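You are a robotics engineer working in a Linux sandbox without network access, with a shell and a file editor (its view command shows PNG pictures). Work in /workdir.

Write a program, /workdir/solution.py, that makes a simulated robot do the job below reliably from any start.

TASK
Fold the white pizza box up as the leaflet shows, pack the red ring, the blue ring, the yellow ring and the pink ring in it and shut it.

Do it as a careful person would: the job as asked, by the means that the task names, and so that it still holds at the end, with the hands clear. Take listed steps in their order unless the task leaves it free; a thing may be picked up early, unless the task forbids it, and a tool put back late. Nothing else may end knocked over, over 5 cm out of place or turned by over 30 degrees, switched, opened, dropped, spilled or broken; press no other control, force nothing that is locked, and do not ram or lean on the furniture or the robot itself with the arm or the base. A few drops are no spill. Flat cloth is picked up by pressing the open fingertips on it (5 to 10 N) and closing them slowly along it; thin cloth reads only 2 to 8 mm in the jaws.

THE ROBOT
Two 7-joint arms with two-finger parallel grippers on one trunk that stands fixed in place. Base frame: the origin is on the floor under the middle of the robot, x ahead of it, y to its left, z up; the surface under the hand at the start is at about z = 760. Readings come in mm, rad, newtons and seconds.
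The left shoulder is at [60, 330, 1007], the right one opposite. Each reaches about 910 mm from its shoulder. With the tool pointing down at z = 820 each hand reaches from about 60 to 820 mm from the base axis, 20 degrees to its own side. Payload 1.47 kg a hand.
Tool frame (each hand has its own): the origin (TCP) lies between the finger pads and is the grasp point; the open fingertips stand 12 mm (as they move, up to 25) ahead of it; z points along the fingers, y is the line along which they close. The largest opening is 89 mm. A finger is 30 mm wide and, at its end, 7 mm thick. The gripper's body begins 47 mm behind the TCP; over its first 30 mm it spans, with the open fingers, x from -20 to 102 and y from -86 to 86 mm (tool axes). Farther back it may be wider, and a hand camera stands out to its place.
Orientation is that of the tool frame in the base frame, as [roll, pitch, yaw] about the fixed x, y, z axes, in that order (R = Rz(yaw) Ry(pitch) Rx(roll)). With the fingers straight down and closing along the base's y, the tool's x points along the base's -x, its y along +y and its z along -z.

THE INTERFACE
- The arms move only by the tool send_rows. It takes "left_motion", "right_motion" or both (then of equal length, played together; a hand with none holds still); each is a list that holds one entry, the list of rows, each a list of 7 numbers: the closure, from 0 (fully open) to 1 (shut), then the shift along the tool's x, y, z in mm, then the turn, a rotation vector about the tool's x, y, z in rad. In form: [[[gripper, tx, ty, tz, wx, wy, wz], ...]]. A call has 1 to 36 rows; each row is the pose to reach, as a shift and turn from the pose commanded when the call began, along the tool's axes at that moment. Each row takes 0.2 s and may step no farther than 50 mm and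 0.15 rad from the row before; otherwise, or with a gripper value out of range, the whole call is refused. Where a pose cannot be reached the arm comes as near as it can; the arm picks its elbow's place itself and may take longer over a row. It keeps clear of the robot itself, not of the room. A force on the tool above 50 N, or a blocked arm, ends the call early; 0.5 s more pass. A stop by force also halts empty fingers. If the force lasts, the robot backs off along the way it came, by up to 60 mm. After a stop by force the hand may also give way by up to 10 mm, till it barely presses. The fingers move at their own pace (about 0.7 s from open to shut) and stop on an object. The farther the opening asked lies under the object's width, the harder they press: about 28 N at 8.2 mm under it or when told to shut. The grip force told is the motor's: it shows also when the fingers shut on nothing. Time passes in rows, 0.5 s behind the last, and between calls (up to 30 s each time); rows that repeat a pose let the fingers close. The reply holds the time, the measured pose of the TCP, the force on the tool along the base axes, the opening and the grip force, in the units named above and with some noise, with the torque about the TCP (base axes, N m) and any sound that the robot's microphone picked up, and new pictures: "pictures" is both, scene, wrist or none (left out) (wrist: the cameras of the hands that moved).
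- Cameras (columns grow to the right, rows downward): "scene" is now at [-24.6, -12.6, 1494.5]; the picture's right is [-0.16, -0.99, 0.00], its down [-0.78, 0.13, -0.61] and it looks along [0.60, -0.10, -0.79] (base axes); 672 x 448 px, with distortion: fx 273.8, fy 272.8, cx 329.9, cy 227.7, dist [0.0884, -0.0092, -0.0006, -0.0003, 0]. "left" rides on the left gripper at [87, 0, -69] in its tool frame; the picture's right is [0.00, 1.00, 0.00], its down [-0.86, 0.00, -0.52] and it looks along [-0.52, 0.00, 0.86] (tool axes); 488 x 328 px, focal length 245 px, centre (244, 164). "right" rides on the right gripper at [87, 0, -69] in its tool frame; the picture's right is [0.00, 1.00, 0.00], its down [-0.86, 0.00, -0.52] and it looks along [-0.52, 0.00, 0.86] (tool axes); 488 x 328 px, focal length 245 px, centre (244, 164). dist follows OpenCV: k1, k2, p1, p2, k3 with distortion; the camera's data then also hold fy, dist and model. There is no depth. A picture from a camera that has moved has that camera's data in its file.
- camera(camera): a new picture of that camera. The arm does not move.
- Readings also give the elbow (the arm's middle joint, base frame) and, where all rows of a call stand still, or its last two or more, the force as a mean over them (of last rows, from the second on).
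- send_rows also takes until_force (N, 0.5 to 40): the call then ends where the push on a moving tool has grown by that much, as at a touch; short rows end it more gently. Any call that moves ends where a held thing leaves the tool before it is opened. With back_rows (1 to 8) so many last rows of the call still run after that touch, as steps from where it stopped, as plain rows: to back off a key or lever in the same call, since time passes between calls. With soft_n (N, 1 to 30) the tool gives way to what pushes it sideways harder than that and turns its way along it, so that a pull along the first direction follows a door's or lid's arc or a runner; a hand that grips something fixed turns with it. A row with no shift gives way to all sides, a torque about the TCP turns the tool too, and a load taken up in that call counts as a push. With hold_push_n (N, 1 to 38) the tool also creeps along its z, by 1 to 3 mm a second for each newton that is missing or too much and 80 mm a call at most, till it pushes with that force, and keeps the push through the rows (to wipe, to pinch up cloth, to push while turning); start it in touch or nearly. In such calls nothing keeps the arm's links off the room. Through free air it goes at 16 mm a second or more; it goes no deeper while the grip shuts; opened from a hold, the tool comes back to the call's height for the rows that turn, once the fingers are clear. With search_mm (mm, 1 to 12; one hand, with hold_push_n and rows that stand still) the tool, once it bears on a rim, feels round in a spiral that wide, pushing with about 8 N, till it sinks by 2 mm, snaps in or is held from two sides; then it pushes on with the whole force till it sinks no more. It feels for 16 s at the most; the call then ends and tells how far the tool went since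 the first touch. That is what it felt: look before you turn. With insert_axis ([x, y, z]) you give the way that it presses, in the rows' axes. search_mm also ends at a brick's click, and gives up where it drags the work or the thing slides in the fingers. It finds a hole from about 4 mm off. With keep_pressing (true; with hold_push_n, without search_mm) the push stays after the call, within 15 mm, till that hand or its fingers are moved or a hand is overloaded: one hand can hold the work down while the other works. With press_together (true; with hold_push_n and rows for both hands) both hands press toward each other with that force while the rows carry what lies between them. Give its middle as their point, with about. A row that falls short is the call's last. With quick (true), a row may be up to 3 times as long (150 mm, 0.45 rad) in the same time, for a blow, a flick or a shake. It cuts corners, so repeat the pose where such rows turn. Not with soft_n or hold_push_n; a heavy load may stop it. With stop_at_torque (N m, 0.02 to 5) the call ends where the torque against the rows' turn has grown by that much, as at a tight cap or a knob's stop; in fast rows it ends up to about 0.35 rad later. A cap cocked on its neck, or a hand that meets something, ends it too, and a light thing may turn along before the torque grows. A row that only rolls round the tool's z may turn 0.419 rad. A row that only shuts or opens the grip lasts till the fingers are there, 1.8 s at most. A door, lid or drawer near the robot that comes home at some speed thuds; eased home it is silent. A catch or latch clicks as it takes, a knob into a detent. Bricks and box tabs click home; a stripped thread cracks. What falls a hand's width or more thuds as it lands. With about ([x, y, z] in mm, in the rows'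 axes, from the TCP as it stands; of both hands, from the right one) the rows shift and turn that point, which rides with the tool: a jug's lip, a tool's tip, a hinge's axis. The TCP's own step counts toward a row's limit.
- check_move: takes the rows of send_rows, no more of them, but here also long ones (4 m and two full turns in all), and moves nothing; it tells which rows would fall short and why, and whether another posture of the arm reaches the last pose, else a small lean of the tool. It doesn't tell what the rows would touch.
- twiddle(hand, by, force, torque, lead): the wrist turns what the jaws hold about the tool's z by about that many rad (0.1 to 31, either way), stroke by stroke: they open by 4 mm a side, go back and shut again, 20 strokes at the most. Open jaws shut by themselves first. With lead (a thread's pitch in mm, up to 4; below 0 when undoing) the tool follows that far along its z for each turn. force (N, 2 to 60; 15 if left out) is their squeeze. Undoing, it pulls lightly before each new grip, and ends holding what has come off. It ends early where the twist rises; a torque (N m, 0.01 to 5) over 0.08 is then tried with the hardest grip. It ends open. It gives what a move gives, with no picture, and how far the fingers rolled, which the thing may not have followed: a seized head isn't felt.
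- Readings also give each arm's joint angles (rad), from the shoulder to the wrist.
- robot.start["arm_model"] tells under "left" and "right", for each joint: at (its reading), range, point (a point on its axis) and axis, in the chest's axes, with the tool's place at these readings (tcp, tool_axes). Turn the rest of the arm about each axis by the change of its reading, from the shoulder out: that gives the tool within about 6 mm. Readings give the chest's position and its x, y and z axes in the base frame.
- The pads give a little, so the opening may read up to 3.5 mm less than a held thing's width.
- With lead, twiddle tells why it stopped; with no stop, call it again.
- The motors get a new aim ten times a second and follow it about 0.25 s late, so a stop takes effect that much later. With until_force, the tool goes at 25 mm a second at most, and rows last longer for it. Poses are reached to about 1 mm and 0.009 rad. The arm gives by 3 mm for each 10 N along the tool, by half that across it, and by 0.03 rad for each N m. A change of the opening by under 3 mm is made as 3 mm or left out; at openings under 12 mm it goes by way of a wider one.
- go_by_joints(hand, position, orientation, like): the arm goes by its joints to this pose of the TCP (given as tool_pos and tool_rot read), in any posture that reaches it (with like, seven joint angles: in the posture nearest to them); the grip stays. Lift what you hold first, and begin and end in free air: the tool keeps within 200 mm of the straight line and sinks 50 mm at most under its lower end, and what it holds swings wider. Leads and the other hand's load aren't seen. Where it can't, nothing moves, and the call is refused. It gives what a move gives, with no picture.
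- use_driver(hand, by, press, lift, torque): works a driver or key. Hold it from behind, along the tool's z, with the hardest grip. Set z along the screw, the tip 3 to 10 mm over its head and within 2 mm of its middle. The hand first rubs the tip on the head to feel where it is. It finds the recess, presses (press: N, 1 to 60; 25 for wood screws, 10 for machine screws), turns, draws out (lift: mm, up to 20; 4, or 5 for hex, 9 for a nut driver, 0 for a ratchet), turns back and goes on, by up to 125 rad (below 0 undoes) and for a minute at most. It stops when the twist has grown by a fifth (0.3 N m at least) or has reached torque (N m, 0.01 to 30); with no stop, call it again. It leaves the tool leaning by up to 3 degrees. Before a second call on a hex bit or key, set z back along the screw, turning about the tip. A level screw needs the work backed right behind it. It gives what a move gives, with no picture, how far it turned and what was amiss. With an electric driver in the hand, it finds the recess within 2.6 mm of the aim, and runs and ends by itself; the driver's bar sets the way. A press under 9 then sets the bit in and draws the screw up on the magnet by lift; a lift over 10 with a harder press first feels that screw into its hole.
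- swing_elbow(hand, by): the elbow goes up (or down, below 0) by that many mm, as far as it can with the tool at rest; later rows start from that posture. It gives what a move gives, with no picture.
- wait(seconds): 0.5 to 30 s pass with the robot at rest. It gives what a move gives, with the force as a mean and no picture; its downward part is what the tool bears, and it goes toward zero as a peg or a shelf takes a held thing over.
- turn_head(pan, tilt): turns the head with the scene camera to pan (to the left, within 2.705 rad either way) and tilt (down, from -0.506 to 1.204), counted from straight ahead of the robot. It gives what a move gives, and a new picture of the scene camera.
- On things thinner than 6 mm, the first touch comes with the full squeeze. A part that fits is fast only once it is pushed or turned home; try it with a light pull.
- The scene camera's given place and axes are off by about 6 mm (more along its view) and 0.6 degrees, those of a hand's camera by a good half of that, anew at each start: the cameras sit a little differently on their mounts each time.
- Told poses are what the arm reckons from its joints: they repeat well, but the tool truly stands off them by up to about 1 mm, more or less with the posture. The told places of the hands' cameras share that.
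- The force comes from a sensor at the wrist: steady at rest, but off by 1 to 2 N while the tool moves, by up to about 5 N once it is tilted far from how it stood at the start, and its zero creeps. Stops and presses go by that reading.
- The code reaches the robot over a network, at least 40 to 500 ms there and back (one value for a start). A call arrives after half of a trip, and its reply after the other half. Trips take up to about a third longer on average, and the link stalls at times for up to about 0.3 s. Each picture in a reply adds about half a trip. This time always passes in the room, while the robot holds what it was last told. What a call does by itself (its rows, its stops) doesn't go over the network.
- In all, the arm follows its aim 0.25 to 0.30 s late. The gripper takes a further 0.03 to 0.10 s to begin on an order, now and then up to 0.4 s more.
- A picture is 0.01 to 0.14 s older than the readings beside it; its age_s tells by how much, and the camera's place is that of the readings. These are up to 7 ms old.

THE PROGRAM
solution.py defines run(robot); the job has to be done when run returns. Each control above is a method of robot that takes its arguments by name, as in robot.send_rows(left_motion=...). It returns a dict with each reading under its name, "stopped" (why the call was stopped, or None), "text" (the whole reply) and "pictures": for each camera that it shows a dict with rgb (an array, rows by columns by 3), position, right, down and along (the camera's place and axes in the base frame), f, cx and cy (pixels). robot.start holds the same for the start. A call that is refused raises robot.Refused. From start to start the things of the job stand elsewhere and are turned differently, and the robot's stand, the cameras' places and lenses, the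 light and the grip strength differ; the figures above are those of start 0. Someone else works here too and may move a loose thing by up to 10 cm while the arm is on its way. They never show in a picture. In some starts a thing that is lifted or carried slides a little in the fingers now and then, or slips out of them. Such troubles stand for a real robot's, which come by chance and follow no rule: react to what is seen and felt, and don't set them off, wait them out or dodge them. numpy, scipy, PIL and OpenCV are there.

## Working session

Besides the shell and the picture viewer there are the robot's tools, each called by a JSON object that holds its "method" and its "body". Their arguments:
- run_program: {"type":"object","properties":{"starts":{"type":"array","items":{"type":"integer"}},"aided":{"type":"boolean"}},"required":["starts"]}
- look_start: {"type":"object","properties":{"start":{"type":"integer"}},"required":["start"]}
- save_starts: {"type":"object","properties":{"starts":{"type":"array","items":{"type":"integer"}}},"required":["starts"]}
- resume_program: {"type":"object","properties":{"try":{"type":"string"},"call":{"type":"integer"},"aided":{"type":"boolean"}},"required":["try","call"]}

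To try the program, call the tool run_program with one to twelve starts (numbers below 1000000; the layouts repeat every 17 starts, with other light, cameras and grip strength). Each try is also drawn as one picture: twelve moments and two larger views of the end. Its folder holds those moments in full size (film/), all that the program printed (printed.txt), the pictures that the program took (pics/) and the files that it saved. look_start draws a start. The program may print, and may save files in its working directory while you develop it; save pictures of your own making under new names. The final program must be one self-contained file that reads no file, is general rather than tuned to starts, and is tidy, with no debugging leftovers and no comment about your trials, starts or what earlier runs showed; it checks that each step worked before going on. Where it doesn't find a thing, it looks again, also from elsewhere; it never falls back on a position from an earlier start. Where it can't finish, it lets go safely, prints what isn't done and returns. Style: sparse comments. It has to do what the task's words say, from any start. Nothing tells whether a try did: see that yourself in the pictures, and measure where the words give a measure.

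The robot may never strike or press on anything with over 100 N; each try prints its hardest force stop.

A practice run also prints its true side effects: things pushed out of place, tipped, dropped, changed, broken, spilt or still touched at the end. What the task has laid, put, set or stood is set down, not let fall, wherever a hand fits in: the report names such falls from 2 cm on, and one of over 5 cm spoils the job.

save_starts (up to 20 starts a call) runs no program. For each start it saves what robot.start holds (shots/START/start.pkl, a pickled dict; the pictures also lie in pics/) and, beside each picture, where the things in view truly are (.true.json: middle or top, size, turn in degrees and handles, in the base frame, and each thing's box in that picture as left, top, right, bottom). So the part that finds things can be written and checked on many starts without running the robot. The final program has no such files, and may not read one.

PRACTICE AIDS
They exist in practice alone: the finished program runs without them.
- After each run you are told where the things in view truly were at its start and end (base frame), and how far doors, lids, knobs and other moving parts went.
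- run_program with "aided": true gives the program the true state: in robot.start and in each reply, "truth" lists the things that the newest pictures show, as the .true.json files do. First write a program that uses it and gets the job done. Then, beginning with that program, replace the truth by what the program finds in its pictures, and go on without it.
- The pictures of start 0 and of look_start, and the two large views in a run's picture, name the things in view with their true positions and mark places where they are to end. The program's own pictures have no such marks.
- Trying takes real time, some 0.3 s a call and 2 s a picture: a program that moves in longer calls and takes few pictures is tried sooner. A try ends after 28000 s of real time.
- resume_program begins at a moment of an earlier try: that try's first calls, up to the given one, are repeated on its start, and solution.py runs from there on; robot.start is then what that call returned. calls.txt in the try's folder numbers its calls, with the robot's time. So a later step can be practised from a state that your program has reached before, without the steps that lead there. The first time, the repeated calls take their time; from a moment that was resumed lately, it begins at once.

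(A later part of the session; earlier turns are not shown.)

View /workdir/dev/m0.png

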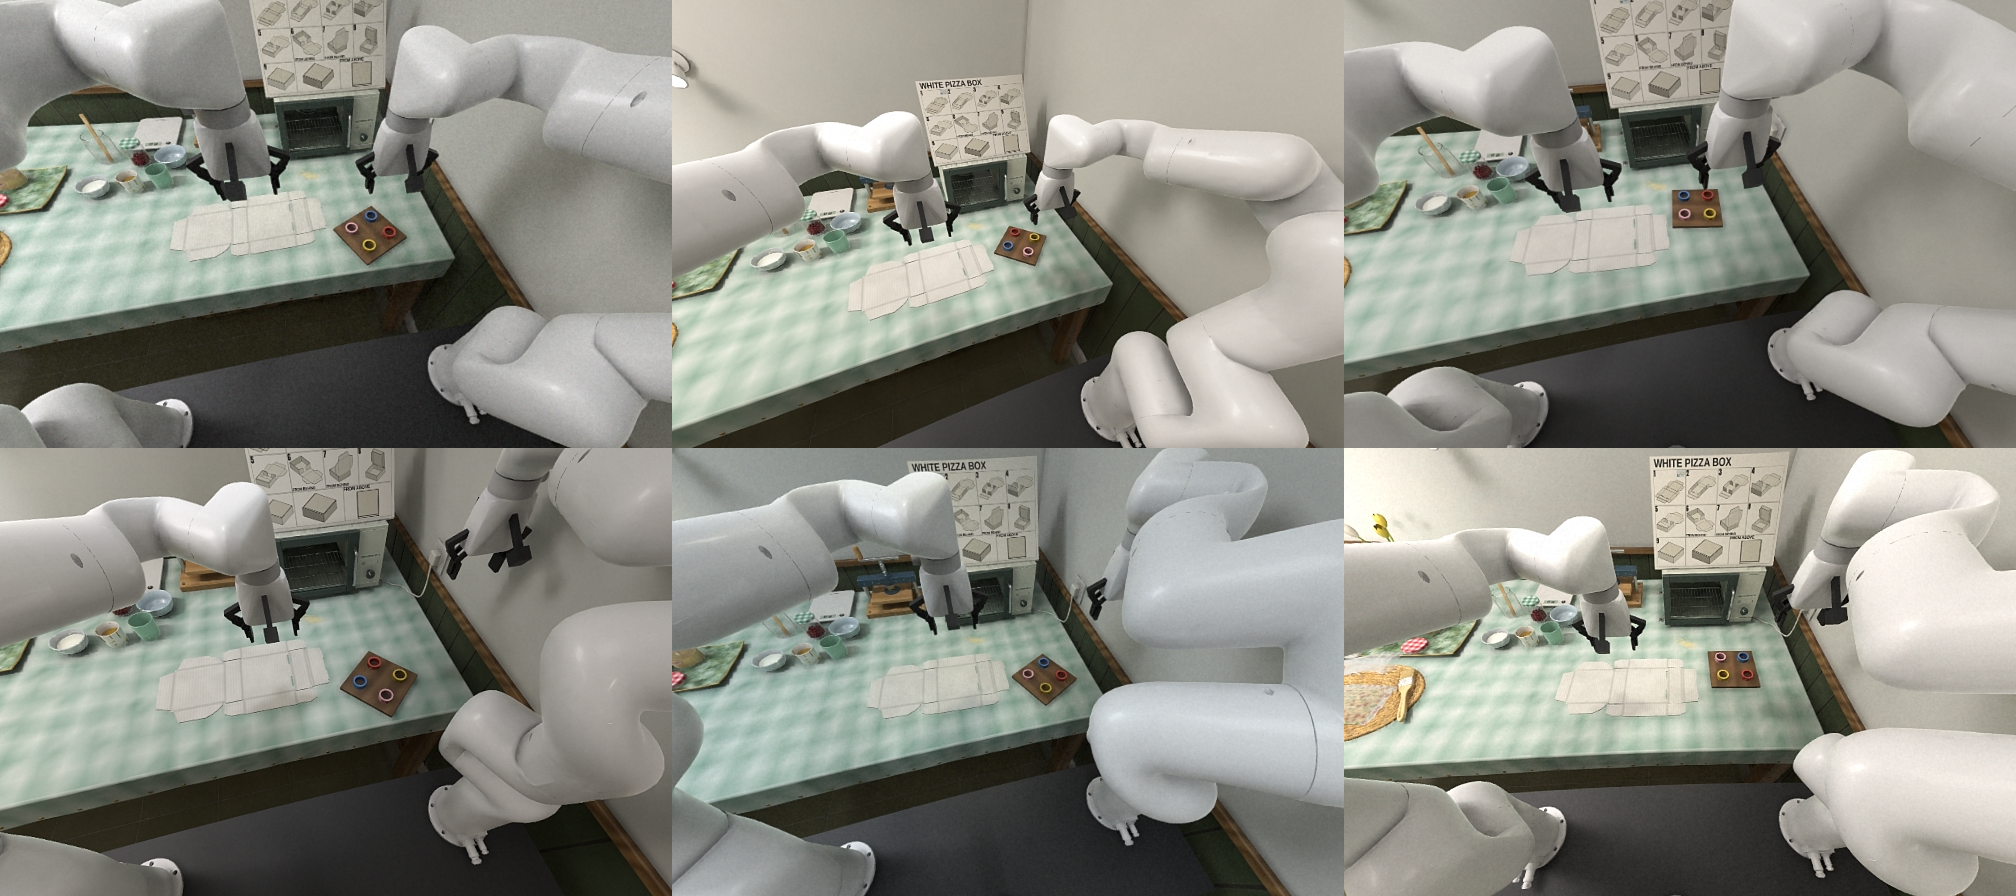

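View /workdir/dev/m1.png

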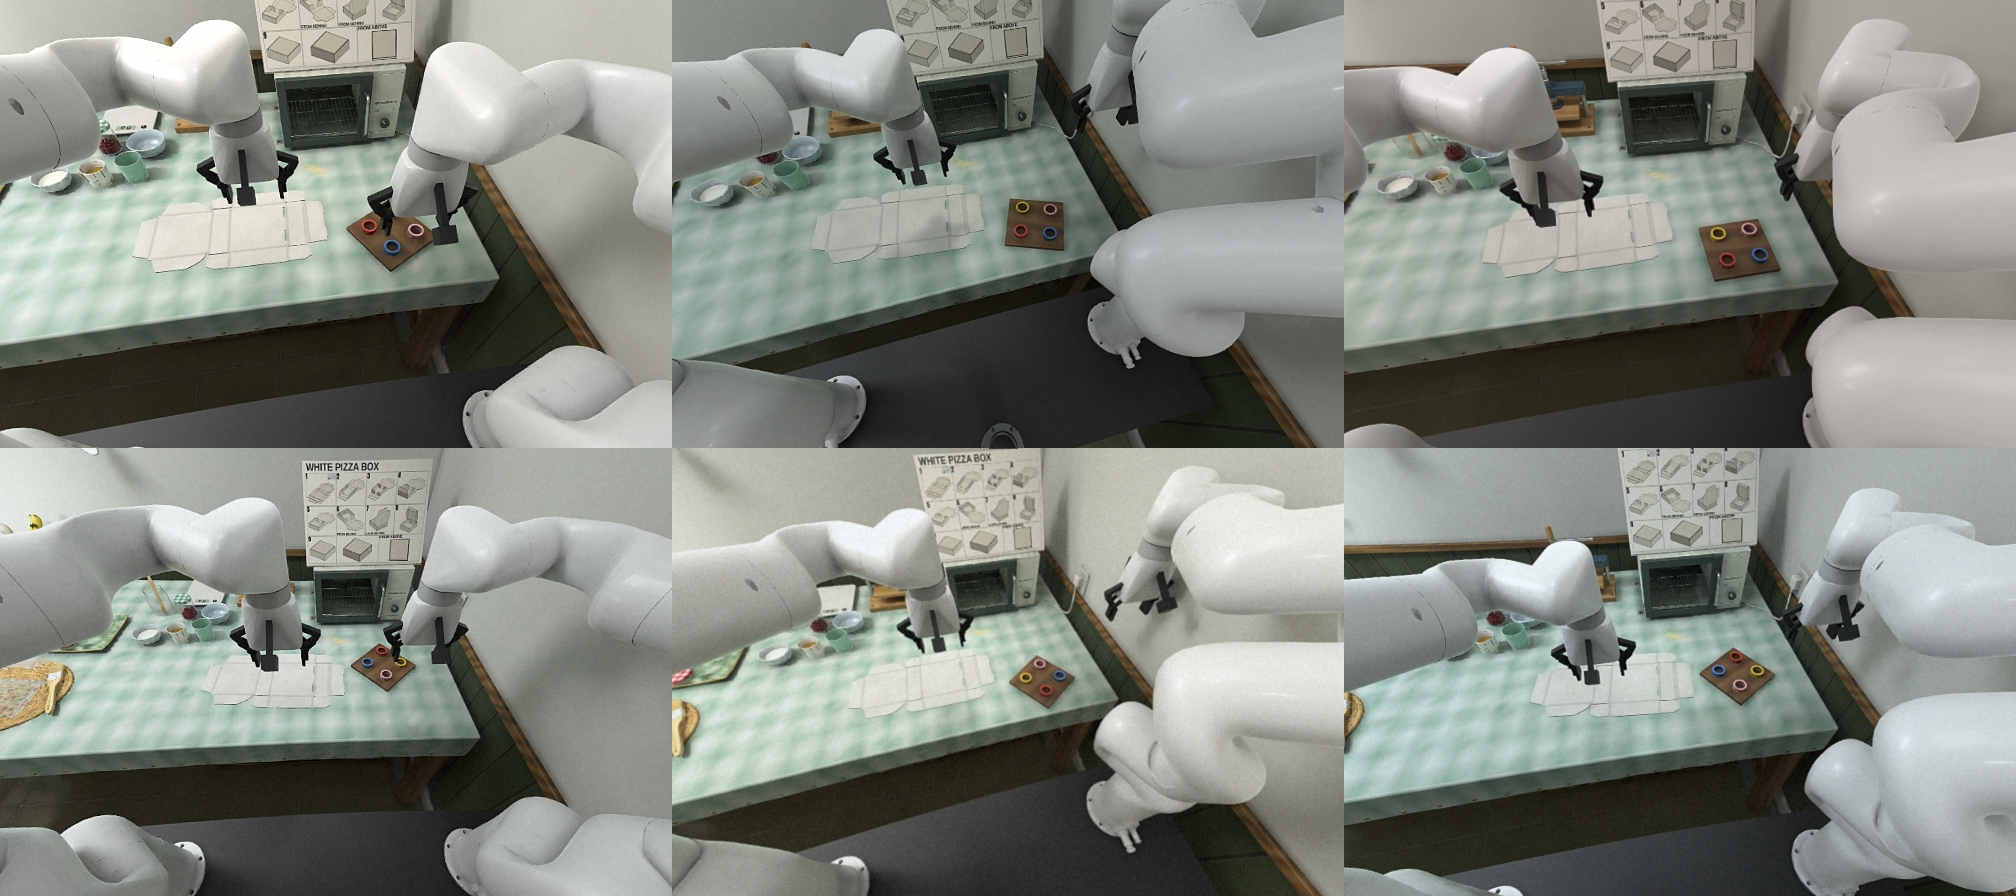

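View /workdir/dev/m2.png

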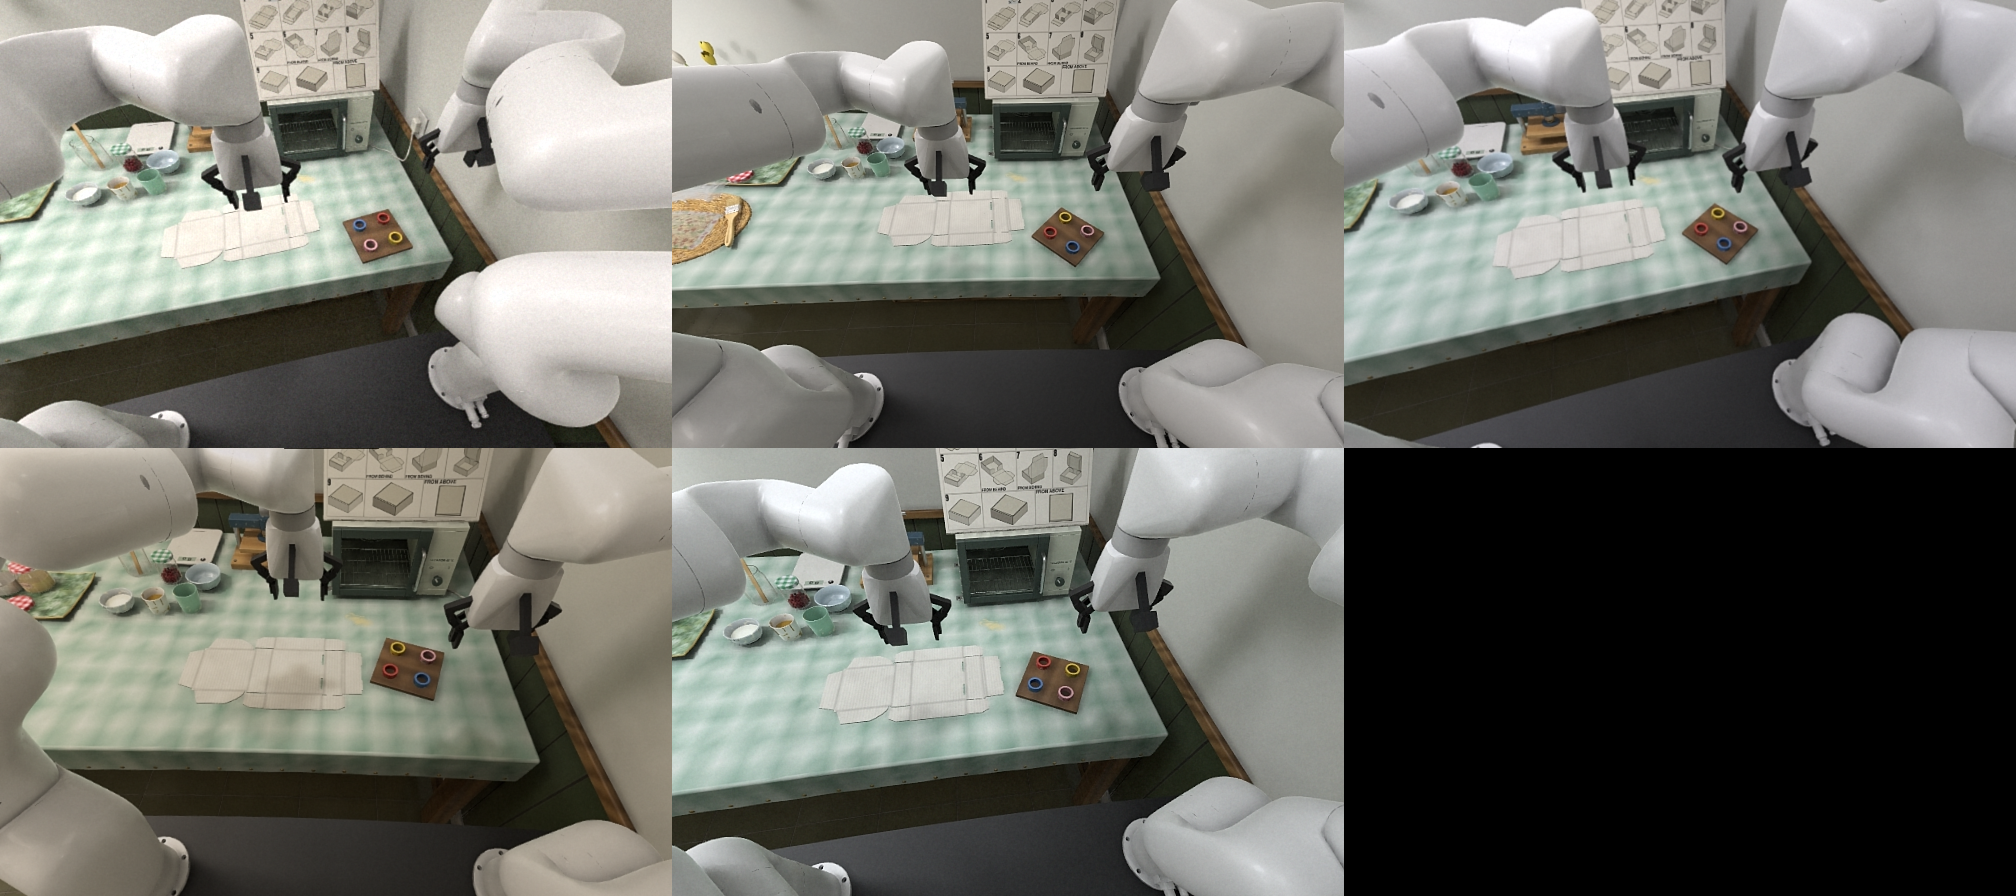

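```bash
cd /workdir; cat > dev/base.py <<'EOF'
import numpy as np
import cv2
from scipy.spatial.transform import Rotation as Rot, Slerp

def unit(v):
    v = np.asarray(v, float)
    return v / np.linalg.norm(v)

def frame(z, x):
    z = unit(z); x = np.asarray(x, float); x = unit(x - z * (x @ z))
    return np.column_stack([x, np.cross(z, x), z])

def project(pic, P):
    P = np.atleast_2d(np.asarray(P, float)) - np.array(pic['position'])
    A = np.array([pic['right'], pic['down'], pic['along']])
    q = P @ A.T
    x, y = q[:, 0] / q[:, 2], q[:, 1] / q[:, 2]
    if pic.get('dist') is not None:
        k1, k2, p1, p2, k3 = pic['dist']
        r2 = x * x + y * y
        s = 1 + k1 * r2 + k2 * r2 ** 2 + k3 * r2 ** 3
        x, y = x * s + 2 * p1 * x * y + p2 * (r2 + 2 * x * x), y * s + p1 * (r2 + 2 * y * y) + 2 * p2 * x * y
    return np.column_stack([pic['cx'] + pic['f'] * x, pic['cy'] + pic.get('fy', pic['f']) * y])

def rays(pic, uv):
    uv = np.atleast_2d(np.asarray(uv, float))
    K = np.array([[pic['f'], 0, pic['cx']], [0, pic.get('fy', pic['f']), pic['cy']], [0, 0, 1]])
    n = cv2.undistortPoints(uv[:, None], K, np.array(pic.get('dist') or [0.] * 5, float))[:, 0]
    return np.column_stack([n, np.ones(len(n))]) @ np.array([pic['right'], pic['down'], pic['along']])

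def on_plane(pic, uv, z):
    d = rays(pic, uv); o = np.array(pic['position'])
    return o + d * ((z - o[2]) / d[:, 2])[:, None]
EOF
python3 -c "
import sys; sys.path.insert(0,'dev')
from base import *
import pickle
s=pickle.load(open('shots/0/start.pkl','rb'))
p=s['pictures']['scene']
print(p.keys())
print(on_plane(p,[(283,158),(375,150),(455,258),(0,335),(405,140),(160,185),(95,190)],760))
d=rays(p,[(270,95),(383,88),(325,40),(275,98)]); o=np.array(p['position'])
for x in (850,880,910,940): print(x,(o+d*((x-o[0])/d[:,0])[:,None]).round())
"
```

```text
dict_keys(['position', 'right', 'down', 'along', 'f', 'cx', 'cy', 'fy', 'dist', 'model', 'age_s', 'rgb'])Traceback (most recent call last):
  File "<string>", line 8, in <module>
    print(on_plane(p,[(283,158),(375,150),(455,258),(0,335),(405,140),(160,185),(95,190)],760))
          ~~~~~~~~^^^^^^^^^^^^^^^^^^^^^^^^^^^^^^^^^^^^^^^^^^^^^^^^^^^^^^^^^^^^^^^^^^^^^^^^^^^^
  File "/workdir/dev/base.py", line 32, in on_plane
    d = rays(pic, uv); o = np.array(pic['position'])
  File "/workdir/dev/base.py", line 28, in rays
    n = cv2.undistortPoints(uv[:, None], K, np.array(pic.get('dist') or [0.] * 5, float))[:, 0]
                                                     ^^^^^^^^^^^^^^^^^^^^^^^^^^^
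ValueError: The truth value of an array with more than one element is ambiguous. Use a.any() or a.all()
```

```bash
cd /workdir; sed -i "s/np.array(pic.get('dist') or \[0.\] \* 5, float)/np.array(pic.get('dist', np.zeros(5)), float)/" dev/base.py
python3 -c "
import sys; sys.path.insert(0,'dev')
from base import *
import pickle
s=pickle.load(open('shots/0/start.pkl','rb'))
p=s['pictures']['scene']
print(s['pictures']['left'].keys())
print(on_plane(p,[(283,158),(375,150),(455,258),(0,335),(405,140),(160,185),(95,190)],760))
d=rays(p,[(270,95),(383,88),(325,40),(275,98)]); o=np.array(p['position'])
for x in (850,880,910,940): print(x,(o+d*((x-o[0])/d[:,0])[:,None]).round())
for i in range(17):
    s=pickle.load(open(f'shots/{i}/start.pkl','rb'))
    print(i,s['left_tool_pos'],s['right_tool_pos'],s['left_tool_rot'],s['right_tool_rot'],s['left_joint angles'],s['right_joint angles'],s['chest position'], s['pictures']['scene']['position'].round())
"; pip list 2>/dev/null
```

```text
dict_keys(['position', 'right', 'down', 'along', 'f', 'cx', 'cy', 'age_s', 'rgb'])
[[ 932.26248522   30.73409983  760.        ]
 [ 922.86035465 -362.69375144  760.        ]
 [ 357.7607601  -463.99194725  760.        ]
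 [ 338.69325516  734.27817347  760.        ]
 [ 968.31619086 -510.29067661  760.        ]
 [ 835.62746302  487.49447248  760.        ]
 [ 838.40878668  696.86202111  760.        ]]
850 [[ 850.   33. 1060.]
 [ 850. -329. 1054.]
 [ 850. -141. 1194.]
 [ 850.   19. 1050.]]
880 [[ 880.   35. 1046.]
 [ 880. -339. 1039.]
 [ 880. -145. 1184.]
 [ 880.   21. 1035.]]
910 [[ 910.   36. 1031.]
 [ 910. -350. 1023.]
 [ 910. -150. 1174.]
 [ 910.   22. 1020.]]
940 [[ 940.   38. 1016.]
 [ 940. -361. 1008.]
 [ 940. -154. 1163.]
 [ 940.   23. 1005.]]
0 [383.6, 75.8, 1111.5] [404.7, -224.8, 1059.2] [3.14, 0.0, 3.14] [3.142, 0.0, -3.141] [0.812, -0.218, -0.126, 1.854, -0.028, 1.504, -2.452] [0.548, -0.414, -0.204, 2.171, -0.084, 1.377, -2.765] [-0.1, -0.1, 1007.0] [ -25.  -13. 1494.]
1 [462.7, 5.8, 1074.5] [480.6, -341.9, 1029.1] [-3.142, 0.0, -3.142] [-3.141, 0.0, 3.14] [0.435, 0.136, 0.267, 1.574, -0.037, 1.435, -2.438] [1.215, -0.454, -1.044, 2.053, -0.4, 1.347, -2.827] [-0.3, -0.1, 1007.0] [ -19.  -28. 1508.]
2 [377.6, 104.1, 1082.3] [343.6, -187.7, 1118.1] [-3.142, 0.002, -3.141] [3.141, 0.0, 3.142] [0.684, -0.3, -0.054, 2.018, -0.017, 1.422, -2.508] [0.506, -0.524, -0.028, 2.093, -0.014, 1.573, -2.66] [0.1, 0.1, 1007.0] [ -27.  -14. 1492.]
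3 [463.2, 7.5, 1015.7] [475.6, -446.7, 1094.7] [-3.141, 0.002, 3.141] [-3.138, 0.002, -3.14] [0.447, 0.134, 0.244, 1.744, -0.035, 1.267, -2.44] [-1.082, -0.218, 0.714, 1.843, 0.141, 1.461, 2.745] [0.2, 0.1, 1007.0] [ -28.  -16. 1491.]
4 [462.2, -4.2, 1089.0] [410.4, -393.8, 1102.7] [3.141, 0.0, 3.14] [3.142, 0.0, -3.142] [0.553, 0.164, 0.157, 1.496, -0.026, 1.485, -2.433] [-1.197, -0.602, 0.716, 2.03, 0.38, 1.59, 2.574] [0.1, 0.1, 1007.0] [ -25.  -17. 1495.]
5 [440.9, 140.2, 1027.4] [435.1, -309.8, 1099.9] [-3.142, 0.0, 3.141] [-3.138, 0.002, -3.14] [0.703, -0.183, -0.222, 2.058, -0.042, 1.262, -2.644] [-1.031, -0.559, 0.792, 1.986, 0.384, 1.567, 2.819] [-0.1, -0.1, 1007.0] [ -24.   -2. 1494.]
6 [457.6, 70.4, 1022.7] [335.9, -200.9, 1032.2] [3.142, 0.0, 3.142] [3.142, 0.0, -3.14] [0.482, -0.012, 0.096, 1.894, 0.002, 1.26, -2.564] [0.372, -0.602, 0.051, 2.393, 0.03, 1.351, -2.737] [-0.2, 0.0, 1006.7] [ -24.  -10. 1496.]
7 [460.4, 46.3, 992.1] [421.0, -355.2, 1085.8] [-3.141, 0.0, -3.141] [-3.141, 0.002, 3.14] [0.478, 0.056, 0.143, 1.904, -0.009, 1.182, -2.519] [-1.035, -0.571, 0.707, 2.072, 0.361, 1.524, 2.714] [-0.0, -0.1, 1007.2] [ -33.  -18. 1486.]
8 [441.2, 139.6, 1017.9] [415.3, -335.7, 1032.9] [3.141, 0.0, 3.141] [3.142, 0.0, -3.142] [1.086, -0.209, -0.571, 2.079, -0.119, 1.241, -2.578] [-1.049, -0.658, 0.787, 2.234, 0.454, 1.422, 2.693] [-0.2, 0.0, 1007.0] [ -23.  -11. 1496.]
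9 [382.5, 87.2, 1086.1] [409.3, -217.3, 1063.8] [3.14, 0.003, 3.142] [3.14, 0.0, -3.141] [0.663, -0.253, -0.014, 1.963, -0.007, 1.429, -2.491] [0.607, -0.394, -0.241, 2.138, -0.093, 1.388, -2.74] [-0.1, 0.0, 1007.0] [ -20.   -4. 1499.]
10 [462.6, 18.2, 1046.5] [437.3, -468.5, 1067.5] [3.141, 0.0, -3.142] [3.141, 0.0, 3.142] [0.419, 0.105, 0.255, 1.691, -0.028, 1.349, -2.463] [-1.114, -0.339, 0.641, 2.019, 0.202, 1.401, 2.606] [0.0, 0.0, 1007.1] [ -26.  -20. 1495.]
11 [452.9, 94.5, 993.2] [454.5, -389.8, 1033.9] [3.142, 0.0, -3.142] [3.142, 0.002, -3.142] [0.482, -0.054, 0.058, 2.026, 0.003, 1.169, -2.604] [-1.054, -0.398, 0.764, 2.121, 0.281, 1.323, 2.742] [-0.1, 0.1, 1007.0] [ -21.  -12. 1499.]
12 [388.7, 48.1, 1092.6] [426.4, -369.5, 1082.4] [3.141, 0.0, 3.142] [3.141, 0.002, -3.14] [0.588, -0.154, 0.11, 1.847, 0.017, 1.447, -2.447] [-1.056, -0.538, 0.712, 2.065, 0.342, 1.503, 2.7] [0.1, 0.1, 1006.9] [ -25.  -15. 1494.]
13 [448.4, 114.6, 1043.7] [391.1, -247.9, 1105.3] [-3.141, 0.0, 3.14] [3.142, -0.002, 3.14] [0.579, -0.12, -0.07, 1.951, -0.009, 1.309, -2.628] [0.36, -0.454, -0.087, 2.077, -0.038, 1.518, -2.857] [-0.1, 0.0, 1006.9] [ -24.   -2. 1494.]
14 [462.5, 8.9, 1075.1] [366.0, -282.2, 1103.7] [-3.141, 0.0, -3.141] [3.14, -0.001, -3.14] [0.55, 0.127, 0.134, 1.58, -0.017, 1.436, -2.456] [0.663, -0.606, -0.346, 2.152, -0.194, 1.569, -2.768] [0.1, 0.2, 1006.9] [ -24.  -18. 1497.]
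15 [528.0, 79.6, 1046.0] [387.1, -253.2, 1065.8] [3.142, 0.0, 3.142] [3.141, -0.002, -3.142] [0.398, 0.178, 0.103, 1.595, -0.019, 1.368, -2.637] [0.358, -0.487, -0.098, 2.215, -0.045, 1.414, -2.864] [0.1, 0.3, 1006.9] [ -24.    2. 1494.]
16 [448.1, 116.4, 1040.1] [386.1, -255.2, 1087.5] [3.14, 0.002, 3.14] [3.141, 0.0, 3.141] [0.726, -0.126, -0.209, 1.965, -0.028, 1.299, -2.616] [0.363, -0.487, -0.103, 2.152, -0.049, 1.475, -2.866] [-0.2, 0.1, 1007.0] [ -24.   -9. 1494.]
```

```bash
cd /workdir; cat > dev/bot.py <<'EOF'

DOWN = frame([0, 0, -1], [-1, 0, 0])
HANDS = ('left', 'right')

class Bot:
    def __init__(self, robot):
        self.robot = robot
        self.last = robot.start
        self.p, self.R, self.g = {}, {}, {}
        for h in HANDS:
            self.sync(h)
            self.g[h] = float(np.clip(1 - self.last[h + '_opening'] / 88.7, 0, 1))

    def pos(self, h):
        return np.array(self.last[h + '_tool_pos'], float)

    def rot(self, h):
        return Rot.from_euler('xyz', self.last[h + '_tool_rot']).as_matrix()

    def force(self, h):
        return np.array(self.last[h + '_contact_force'], float)

    def sync(self, h):
        self.p[h], self.R[h] = self.pos(h), self.rot(h)

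    def rows(self, h, poses):
        p0, R0 = self.p[h], self.R[h]
        return [[float(g), *map(float, R0.T @ (p - p0)), *map(float, Rot.from_matrix(R0.T @ R).as_rotvec())] for p, R, g in poses]

    def play(self, tracks, **opts):
        n = max(len(t) for t in tracks.values())
        tracks = {h: t + [t[-1]] * (n - len(t)) for h, t in tracks.items()}
        pictures = opts.pop('pictures', None)
        i = 0
        while i < n:
            m = min(36, n - i)
            for h, t in tracks.items():
                turn = [np.linalg.norm(Rot.from_matrix(self.R[h].T @ R).as_rotvec()) for _, R, _ in t[i:i + m]]
                m = min(m, next((k for k, a in enumerate(turn) if a > 2.8), m))
            args = {h + '_motion': [self.rows(h, t[i:i + m])] for h, t in tracks.items()}
            if pictures and i + m == n:
                args['pictures'] = pictures
            self.last = self.robot.send_rows(**args, **opts)
            for h, t in tracks.items():
                self.p[h], self.R[h], self.g[h] = t[i + m - 1]
            if self.last['stopped']:
                for h in tracks:
                    self.sync(h)
                break
            i += m
        return self.last

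    def track(self, h, points, mm=40, rad=0.14):
        p0, R0, g0 = self.p[h], self.R[h], self.g[h]
        out = []
        for p, R, g in points:
            p = p0 if p is None else np.asarray(p, float)
            R = R0 if R is None else R
            g = g0 if g is None else g
            w = Rot.from_matrix(R0.T @ R).as_rotvec()
            n = max(1, int(np.ceil(max(np.linalg.norm(p - p0) / mm, np.linalg.norm(w) / rad))))
            out += [(p0 + (p - p0) * k / n, R0 @ Rot.from_rotvec(w * k / n).as_matrix(), g) for k in range(1, n + 1)]
            p0, R0, g0 = p, R, g
        return out

    def go(self, h, p=None, R=None, g=None, mm=40, rad=0.14, **opts):
        return self.play({h: self.track(h, [(p, R, g)], mm, rad)}, **opts)

    def look(self, cam):
        return self.robot.camera(camera=cam)['pictures'][cam]

CAM_AT = np.array([87., 0, -69])
CAM_AXES = np.array([[0, 1, 0], [-0.856, 0, -0.517], [-0.517, 0, 0.856]])

def camera_pose(at, along, down):
    along = unit(along); down = unit(np.asarray(down, float) - along * (np.asarray(down, float) @ along))
    A = np.array([np.cross(down, along), down, along])
    R = A.T @ CAM_AXES
    R = Rot.from_matrix(R).as_matrix()
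    return np.asarray(at, float) - R @ CAM_AT, R
EOF
cat > dev/t1.py <<'EOF'

def run(robot):
    b = Bot(robot)
    print(b.last.get('truth'))
    for at in [(700,-160,1180),(790,-80,1230),(790,-240,1230),(780,-240,1120),(780,-80,1120)]:
        p,R = camera_pose(at,[1,0,-0.15],[0,0,1])
        r = b.go('right',p,R,pictures='wrist')
        print(p, r['text'])
    p,R = camera_pose((600,-160,1120),[1,0,-0.15],[0,0,1])
    b.go('right',p,R)
    b.go('right',(400,-230,1060),DOWN)
    for at in [(594,130,1080),(594,-20,930),(594,140,930),(594,300,930)]:
        p,R = camera_pose(at,[0,0,-1],[1,0,0])
        r = b.go('left',p,R,pictures='both')
        print(p, r['text'])
    for at in [(400,-20,800),(400,130,800),(400,300,800)]:
        p,R = camera_pose(at,[1,0,-0.25],[0,0,1])
        r = b.go('left',p,R,pictures='both')
        print(p, r['text'])
        break
EOF
cat dev/base.py dev/bot.py dev/t1.py > solution.py
```

```text
(no output)
```

{"method": "run_program", "body": {"starts": [0], "aided": true}}

```text
start 0: the program ran to its end; ended at 25 s after 12 calls; force stops 0; side effects: none; picture: runs/002_start0/film.png
truly, at the start (base frame, mm): white pizza box middle [594.0, 87.0, 761.0], turned 2.0 degrees; red ring middle [462.0, -287.0, 780.0], turned 28.0 degrees; white pizza box inside top [594.0, 88.0, 763.0], turned 2.0 degrees; blue ring middle [537.0, -248.0, 780.0], turned 28.0 degrees; yellow ring middle [423.0, -212.0, 780.0], turned 28.0 degrees; pink ring middle [498.0, -173.0, 780.0], turned 28.0 degrees; napkin ring board middle [480.0, -230.0, 766.0], turned 28.0 degrees; white pizza box left side middle [493.0, 83.0, 761.0], turned to 0.0 degrees (shut 90.0, open 0.0); white pizza box left front ear middle [497.0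, -20.0, 761.0], turned to -0.0 degrees (shut 90.0, open 0.0); white pizza box left back ear middle [489.0, 183.0, 761.0], turned to 0.0 degrees (shut 90.0, open 0.0); white pizza box inner wall middle [600.0, -68.0, 761.0], turned to -0.0 degrees (shut 90.0, open 0.0); white pizza box wall top middle [599.0, -41.0, 761.0], turned to -0.0 degrees (shut 90.0, open 0.0); white pizza box front wall middle [598.0, -14.0, 761.0], turned to -0.0 degrees (shut 90.0, open 0.0); white pizza box back wall middle [590.0, 187.0, 761.0], turned to -0.0 degrees (shut 90.0, open 0.0); white pizza box left lid wing middle [496.0, 282.0, 761.0], turned to 0.0 degrees (shut 90.0, open 0.0)
truly, at the end (base frame, mm): white pizza box middle [594.0, 87.0, 761.0], turned 2.0 degrees; red ring middle [462.0, -287.0, 780.0], turned 28.0 degrees; white pizza box inside top [594.0, 88.0, 763.0], turned 2.0 degrees; blue ring middle [537.0, -248.0, 780.0], turned 28.0 degrees; yellow ring middle [423.0, -212.0, 780.0], turned 28.0 degrees; pink ring middle [498.0, -173.0, 780.0], turned 28.0 degrees; white pizza box left side middle [493.0, 83.0, 761.0], turned to 0.0 degrees (shut 90.0, open 0.0); white pizza box left front ear middle [497.0, -20.0, 761.0], turned to -0.0 degrees (shut 90.0, open 0.0); white pizza box front wall middle [598.0, -14.0, 761.0], turned to -0.0 degrees (shut 90.0, open 0.0); white pizza box back wall middle [590.0, 187.0, 761.0], turned to -0.0 degrees (shut 90.0, open 0.0); white pizza box wall top middle [599.0, -41.0, 761.0], turned to -0.0 degrees (shut 90.0, open 0.0); white pizza box inner wall middle [600.0, -68.0, 761.0], turned to -0.0 degrees (shut 90.0, open 0.0); white pizza box right side middle [694.0, 91.0, 761.0], turned to 0.0 degrees (shut 90.0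, open 0.0); white pizza box lid middle [586.0, 283.0, 761.0], turned to -0.0 degrees (shut 90.0, open 0.0); napkin ring board middle [480.0, -230.0, 766.0], turned 28.0 degrees; white pizza box right front ear middle [698.0, -12.0, 761.0], turned to -0.0 degrees (shut 90.0, open 0.0)
truly, parts that move: white pizza box left side turns from 90 (shut) to 0 (open) degrees: 0 at the start, 0 to 0 on the way, 0 at the end; white pizza box left front ear turns from 90 (shut) to 0 (open) degrees: -0 at the start, -0 to -0 on the way, -0 at the end; white pizza box left back ear turns from 90 (shut) to 0 (open) degrees: 0 at the start, 0 to 0 on the way, 0 at the end; white pizza box inner wall turns from 90 (shut) to 0 (open) degrees: -0 at the start, -0 to -0 on the way, -0 at the end; white pizza box wall top turns from 90 (shut) to 0 (open) degrees: -0 at the start, -0 to -0 on the way, -0 at the end; white pizza box front wall turns from 90 (shut) to 0 (open) degrees: -0 at the start, -0 to -0 on the way, -0 at the end; white pizza box back wall turns from 90 (shut) to 0 (open) degrees: -0 at the start, -0 to -0 on the way, -0 at the end; white pizza box left lid wing turns from 90 (shut) to 0 (open) degrees: 0 at the start, 0 to 0 on the way, 0 at the end
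angles: [0.223, 0.688, -0.147, 1.084, 0.138, 1.827, -3.051]
left_elbow: [281.8, 287.0, 1200.0]
right_tool_pos: [454.6, -256.9, 1056.3]
right_tool_rot: [3.14, 0.34, -3.136]
right_contact_force: [0.0, 0.3, 0.2]
right_moment: [-0.06, 0.02, -0.01]
right_opening: 88.7
right_grasp_force: 0.1
right_joint angles: [0.45, -0.538, -0.194, 2.381, -0.223, 0.97, -2.784]
right_elbow: [-30.9, -385.1, 1285.1]
left joints allow a turn about the tool's z of: [0.0, -6.283]
the right forearm leant on something, up to 13 N
chest position: [-0.2, 0.1, 1007.0]
chest axes: [[1.0, 0.0, 0.0001], [0.0, 1.0, -0.0003], [-0.0001, 0.0003, 1.0]]
head pan, tilt: [-0.161, 0.913]
stops so far: 1
[632.79851502 300.         825.95830051] t: 21.4
left_tool_pos: [591.8, 399.5, 954.7]
left_tool_rot: [3.141, -0.452, -3.142]
left_contact_force: [-0.3, -0.1, -0.2]
left_moment: [0.02, -0.01, 0.0]
left_opening: 88.7
left_grasp_force: 0.1
left_joint angles: [-0.452, 0.749, 0.604, 1.087, -0.365, 1.868, -3.058]
left_elbow: [280.9, 404.0, 1192.1]
right_tool_pos: [454.6, -257.4, 1055.7]
right_tool_rot: [3.141, 0.34, -3.134]
right_contact_force: [-0.1, 0.2, 0.3]
right_moment: [-0.04, 0.0, 0.0]
right_opening: 88.7
right_grasp_force: 0.1
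right_joint angles: [0.45, -0.538, -0.194, 2.382, -0.223, 0.969, -2.784]
right_elbow: [-30.9, -385.1, 1285.1]
left joints allow a turn about the tool's z of: [0.0, -6.283]
the right forearm leant on something, up to 29 N
chest position: [0.0, 0.2, 1007.0]
chest axes: [[1.0, 0.0, -0.0001], [0.0, 1.0, -0.0003], [0.0001, 0.0003, 1.0]]
head pan, tilt: [-0.161, 0.913]
stops so far: 1
[510.34529655 -20.         812.40626975] t: 24.9
left_tool_pos: [470.7, 80.3, 930.9]
left_tool_rot: [-3.142, 0.873, -3.14]
left_contact_force: [-0.2, -0.2, -0.3]
left_moment: [0.02, -0.04, 0.02]
left_opening: 88.7
left_grasp_force: 0.1
left_joint angles: [-0.684, -0.654, 1.419, 2.683, 0.127, -0.054, -2.356]
left_elbow: [-40.9, 181.1, 1244.1]
right_tool_pos: [454.6, -257.4, 1056.3]
right_tool_rot: [3.14, 0.34, -3.136]
right_contact_force: [-0.1, 0.2, 0.1]
right_moment: [-0.03, -0.02, 0.0]
right_opening: 88.7
right_grasp_force: 0.0
right_joint angles: [0.45, -0.538, -0.194, 2.381, -0.223, 0.969, -2.784]
right_elbow: [-30.9, -385.1, 1285.1]
left joints allow a turn about the tool's z of: [1.745, -6.283]
the right forearm leant on something, up to 14 N
chest position: [-0.1, 0.3, 1007.0]
chest axes: [[1.0, 0.0, 0.0], [0.0, 1.0, -0.0004], [0.0, 0.0004, 1.0]]
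head pan, tilt: [-0.161, 0.913]
stops so far: 1
```

```bash
cd /workdir; ls runs/002_start0 runs/002_start0/pics; cat runs/002_start0/calls.txt | cut -c1-250; grep -E "^\[|right_tool|leant|stop|short|right_joint" runs/002_start0/printed.txt | cut -c1-200 | head -50
```

```text
runs/002_start0:
calls.txt
film
film.png
pics
printed.txt
solution.py

runs/002_start0/pics:
000_left.json
000_left.png
000_right.json
000_right.png
000_scene.json
000_scene.png
001_right.json
001_right.png
002_right.json
002_right.png
003_right.json
003_right.png
005_right.json
005_right.png
006_right.json
006_right.png
010_left.json
010_left.png
010_scene.json
010_scene.png
011_left.json
011_left.png
011_scene.json
011_scene.png
012_left.json
012_left.png
012_scene.json
012_scene.png
013_left.json
013_left.png
013_scene.json
013_scene.png
014_left.json
014_left.png
014_scene.json
014_scene.png
1 3.0 s send_rows
2 4.3 s send_rows
3 6.5 s send_rows
4 8.6 s send_rows
5 10.2 s send_rows
6 11.9 s send_rows
7 13.9 s send_rows
8 16.2 s send_rows
9 17.3 s send_rows
10 19.1 s send_rows
11 21.4 s send_rows
12 24.9 s send_rows
[{'name': 'white pizza box', 'centre': [594.0, 87.0, 761.0], 'size': [153.0, 153.0, 3.0], 'yaw': 2.0, 'tilt': 0, 'foot_top_z': [760.0, 763.0]}, {'name': 'red ring', 'centre': [462.0, -287.0, 780.0], '
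[ 808.64600813 -160.         1202.93566912] t: 3.0
right_tool_pos: [808.3, -160.8, 1202.9]
right_tool_rot: [-3.135, 0.879, -3.135]
right_joint angles: [0.414, 0.511, -0.23, 1.098, -0.141, 0.691, -2.813]
[ 898.64600813  -80.         1252.93566912] t: 4.3
right_tool_pos: [837.9, -134.5, 1219.0]
right_tool_rot: [3.135, 0.883, 3.138]
right_joint angles: [0.356, 0.843, -0.197, 0.494, -0.089, 0.96, -2.833]
right hand out of reach, approached as far as the arm can: row 2 (row 2: the arm is stretched; short by 23.0 mm and 0.0 rad)
[ 898.64600813 -240.         1252.93566912] t: 6.5
right_tool_pos: [837.3, -293.2, 1219.3]
right_tool_rot: [3.138, 0.884, 3.138]
right_joint angles: [0.091, 0.56, -0.059, 0.976, -0.016, 0.726, -3.077]
[ 888.64600813 -240.         1142.93566912] t: 8.6
right_tool_pos: [828.0, -294.8, 1109.8]
right_tool_rot: [3.138, 0.884, 3.138]
right_joint angles: [-0.033, 0.478, 0.101, 1.415, -0.199, 0.374, -2.953]
[ 888.64600813  -80.         1142.93566912] t: 10.2
right_tool_pos: [828.0, -133.5, 1109.3]
right_tool_rot: [3.138, 0.881, 3.14]
right_joint angles: [0.298, 0.593, -0.028, 1.211, -0.417, 0.513, -2.581]
[632.79851502 130.         975.95830051] t: 16.2
left hand out of reach, approached as far as the arm can: row 7 (row 7: the arm is stretched; short by 13.0 mm and 0.017 rad)
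right_tool_pos: [454.6, -257.0, 1056.2]
right_tool_rot: [3.14, 0.34, -3.136]
right_joint angles: [0.45, -0.538, -0.194, 2.381, -0.223, 0.969, -2.782]
the right forearm leant on something, up to 15 N
stops so far: 1
[632.79851502 -20.         825.95830051] t: 17.3
left hand out of reach, approached as far as the arm can: row 2 (row 2: the arm is stretched; short by 12.0 mm and 0.0 rad)
right_tool_pos: [454.6, -256.9, 1056.3]
right_tool_rot: [3.14, 0.34, -3.136]
right_joint angles: [0.45, -0.538, -0.194, 2.381, -0.223, 0.97, -2.782]
the right forearm leant on something, up to 9 N
stops so far: 1
[632.79851502 140.         825.95830051] t: 19.1
right_tool_pos: [454.6, -256.9, 1056.3]
right_tool_rot: [3.14, 0.34, -3.136]
right_joint angles: [0.45, -0.538, -0.194, 2.381, -0.223, 0.97, -2.784]
the right forearm leant on something, up to 13 N
stops so far: 1
[632.79851502 300.         825.95830051] t: 21.4
right_tool_pos: [454.6, -257.4, 1055.7]
right_tool_rot: [3.141, 0.34, -3.134]
right_joint angles: [0.45, -0.538, -0.194, 2.382, -0.223, 0.969, -2.784]
the right forearm leant on something, up to 29 N
stops so far: 1
[510.34529655 -20.         812.40626975] t: 24.9
right_tool_pos: [454.6, -257.4, 1056.3]
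```

View /workdir/runs/002_start0/film.png

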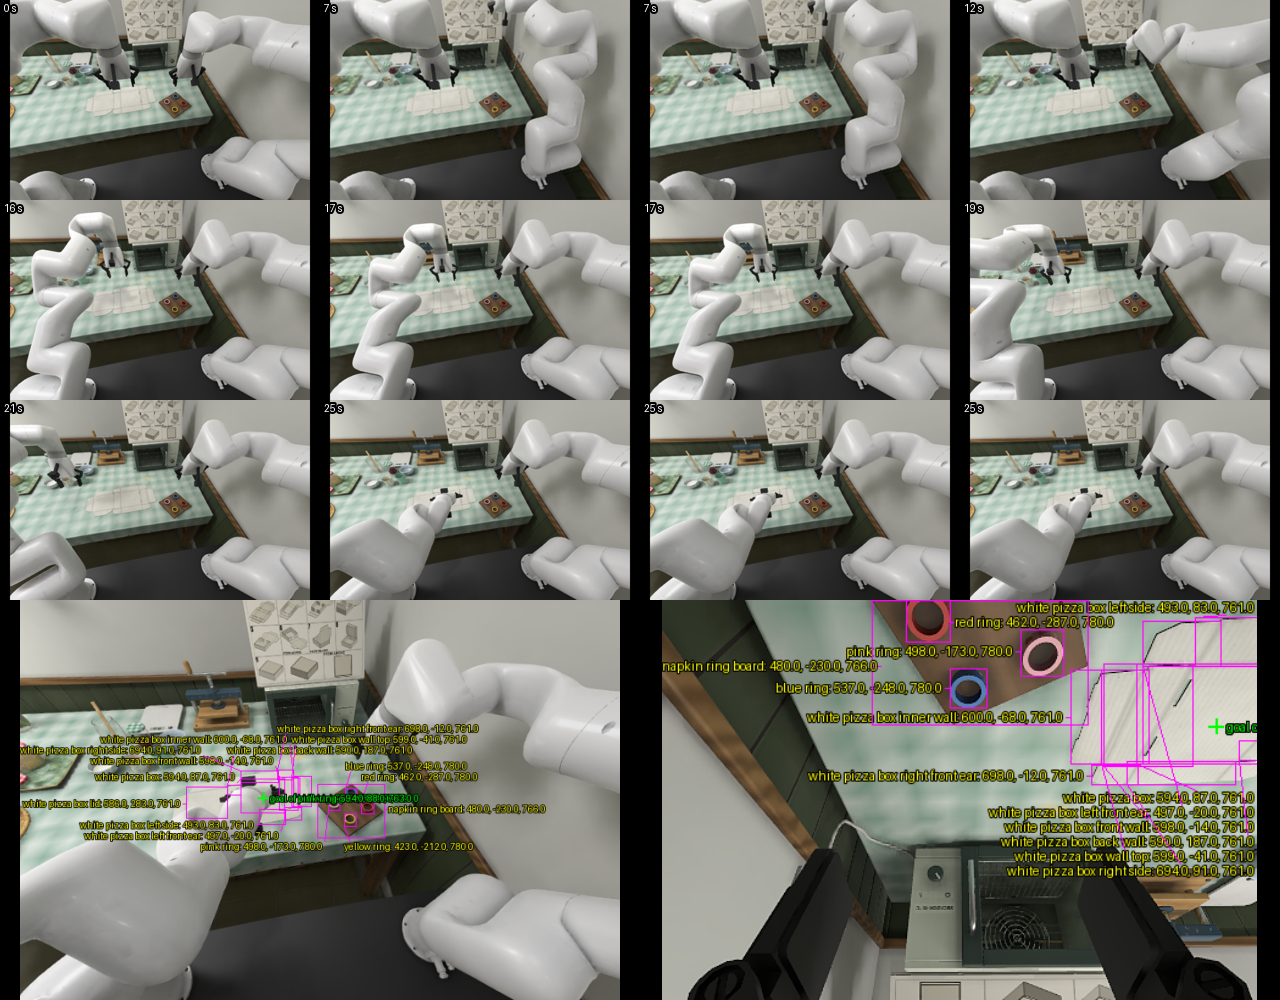

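```bash
cd /workdir; python3 -c "
from PIL import Image
d='runs/002_start0/pics/'
W=Image.new('RGB',(976*2,656*2))
for k,n in enumerate(['002','003','006','005']):
    W.paste(Image.open(d+n+'_right.png').rotate(180).resize((976,656),Image.LANCZOS),(976*(k%2),656*(k//2)))
W.save('dev/v.png')
"; sed -n '/t: 16.2/,/t: 17.3/p' runs/002_start0/printed.txt
```

```text
[632.79851502 130.         975.95830051] t: 16.2
left_tool_pos: [589.8, 121.7, 997.0]
left_tool_rot: [-3.141, -0.452, -3.141]
left_contact_force: [-0.2, 0.1, 0.5]
left_moment: [0.0, -0.04, 0.01]
left_opening: 88.7
left_grasp_force: 0.1
left_joint angles: [0.332, 1.002, -0.115, 0.415, 0.246, 2.157, -2.801]
left_elbow: [321.9, 246.0, 1121.1]
left hand out of reach, approached as far as the arm can: row 7 (row 7: the arm is stretched; short by 13.0 mm and 0.017 rad)
right_tool_pos: [454.6, -257.0, 1056.2]
right_tool_rot: [3.14, 0.34, -3.136]
right_contact_force: [-0.1, 0.3, 0.2]
right_moment: [-0.05, 0.0, -0.01]
right_opening: 88.7
right_grasp_force: 0.0
right_joint angles: [0.45, -0.538, -0.194, 2.381, -0.223, 0.969, -2.782]
right_elbow: [-30.9, -385.1, 1285.1]
left joints allow a turn about the tool's z of: [0.349, -5.934]
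the right forearm leant on something, up to 15 N
chest position: [-0.1, 0.1, 1007.0]
chest axes: [[1.0, 0.0, 0.0], [0.0, 1.0, -0.0002], [0.0, 0.0002, 1.0]]
head pan, tilt: [-0.161, 0.913]
stops so far: 1
[632.79851502 -20.         825.95830051] t: 17.3
```

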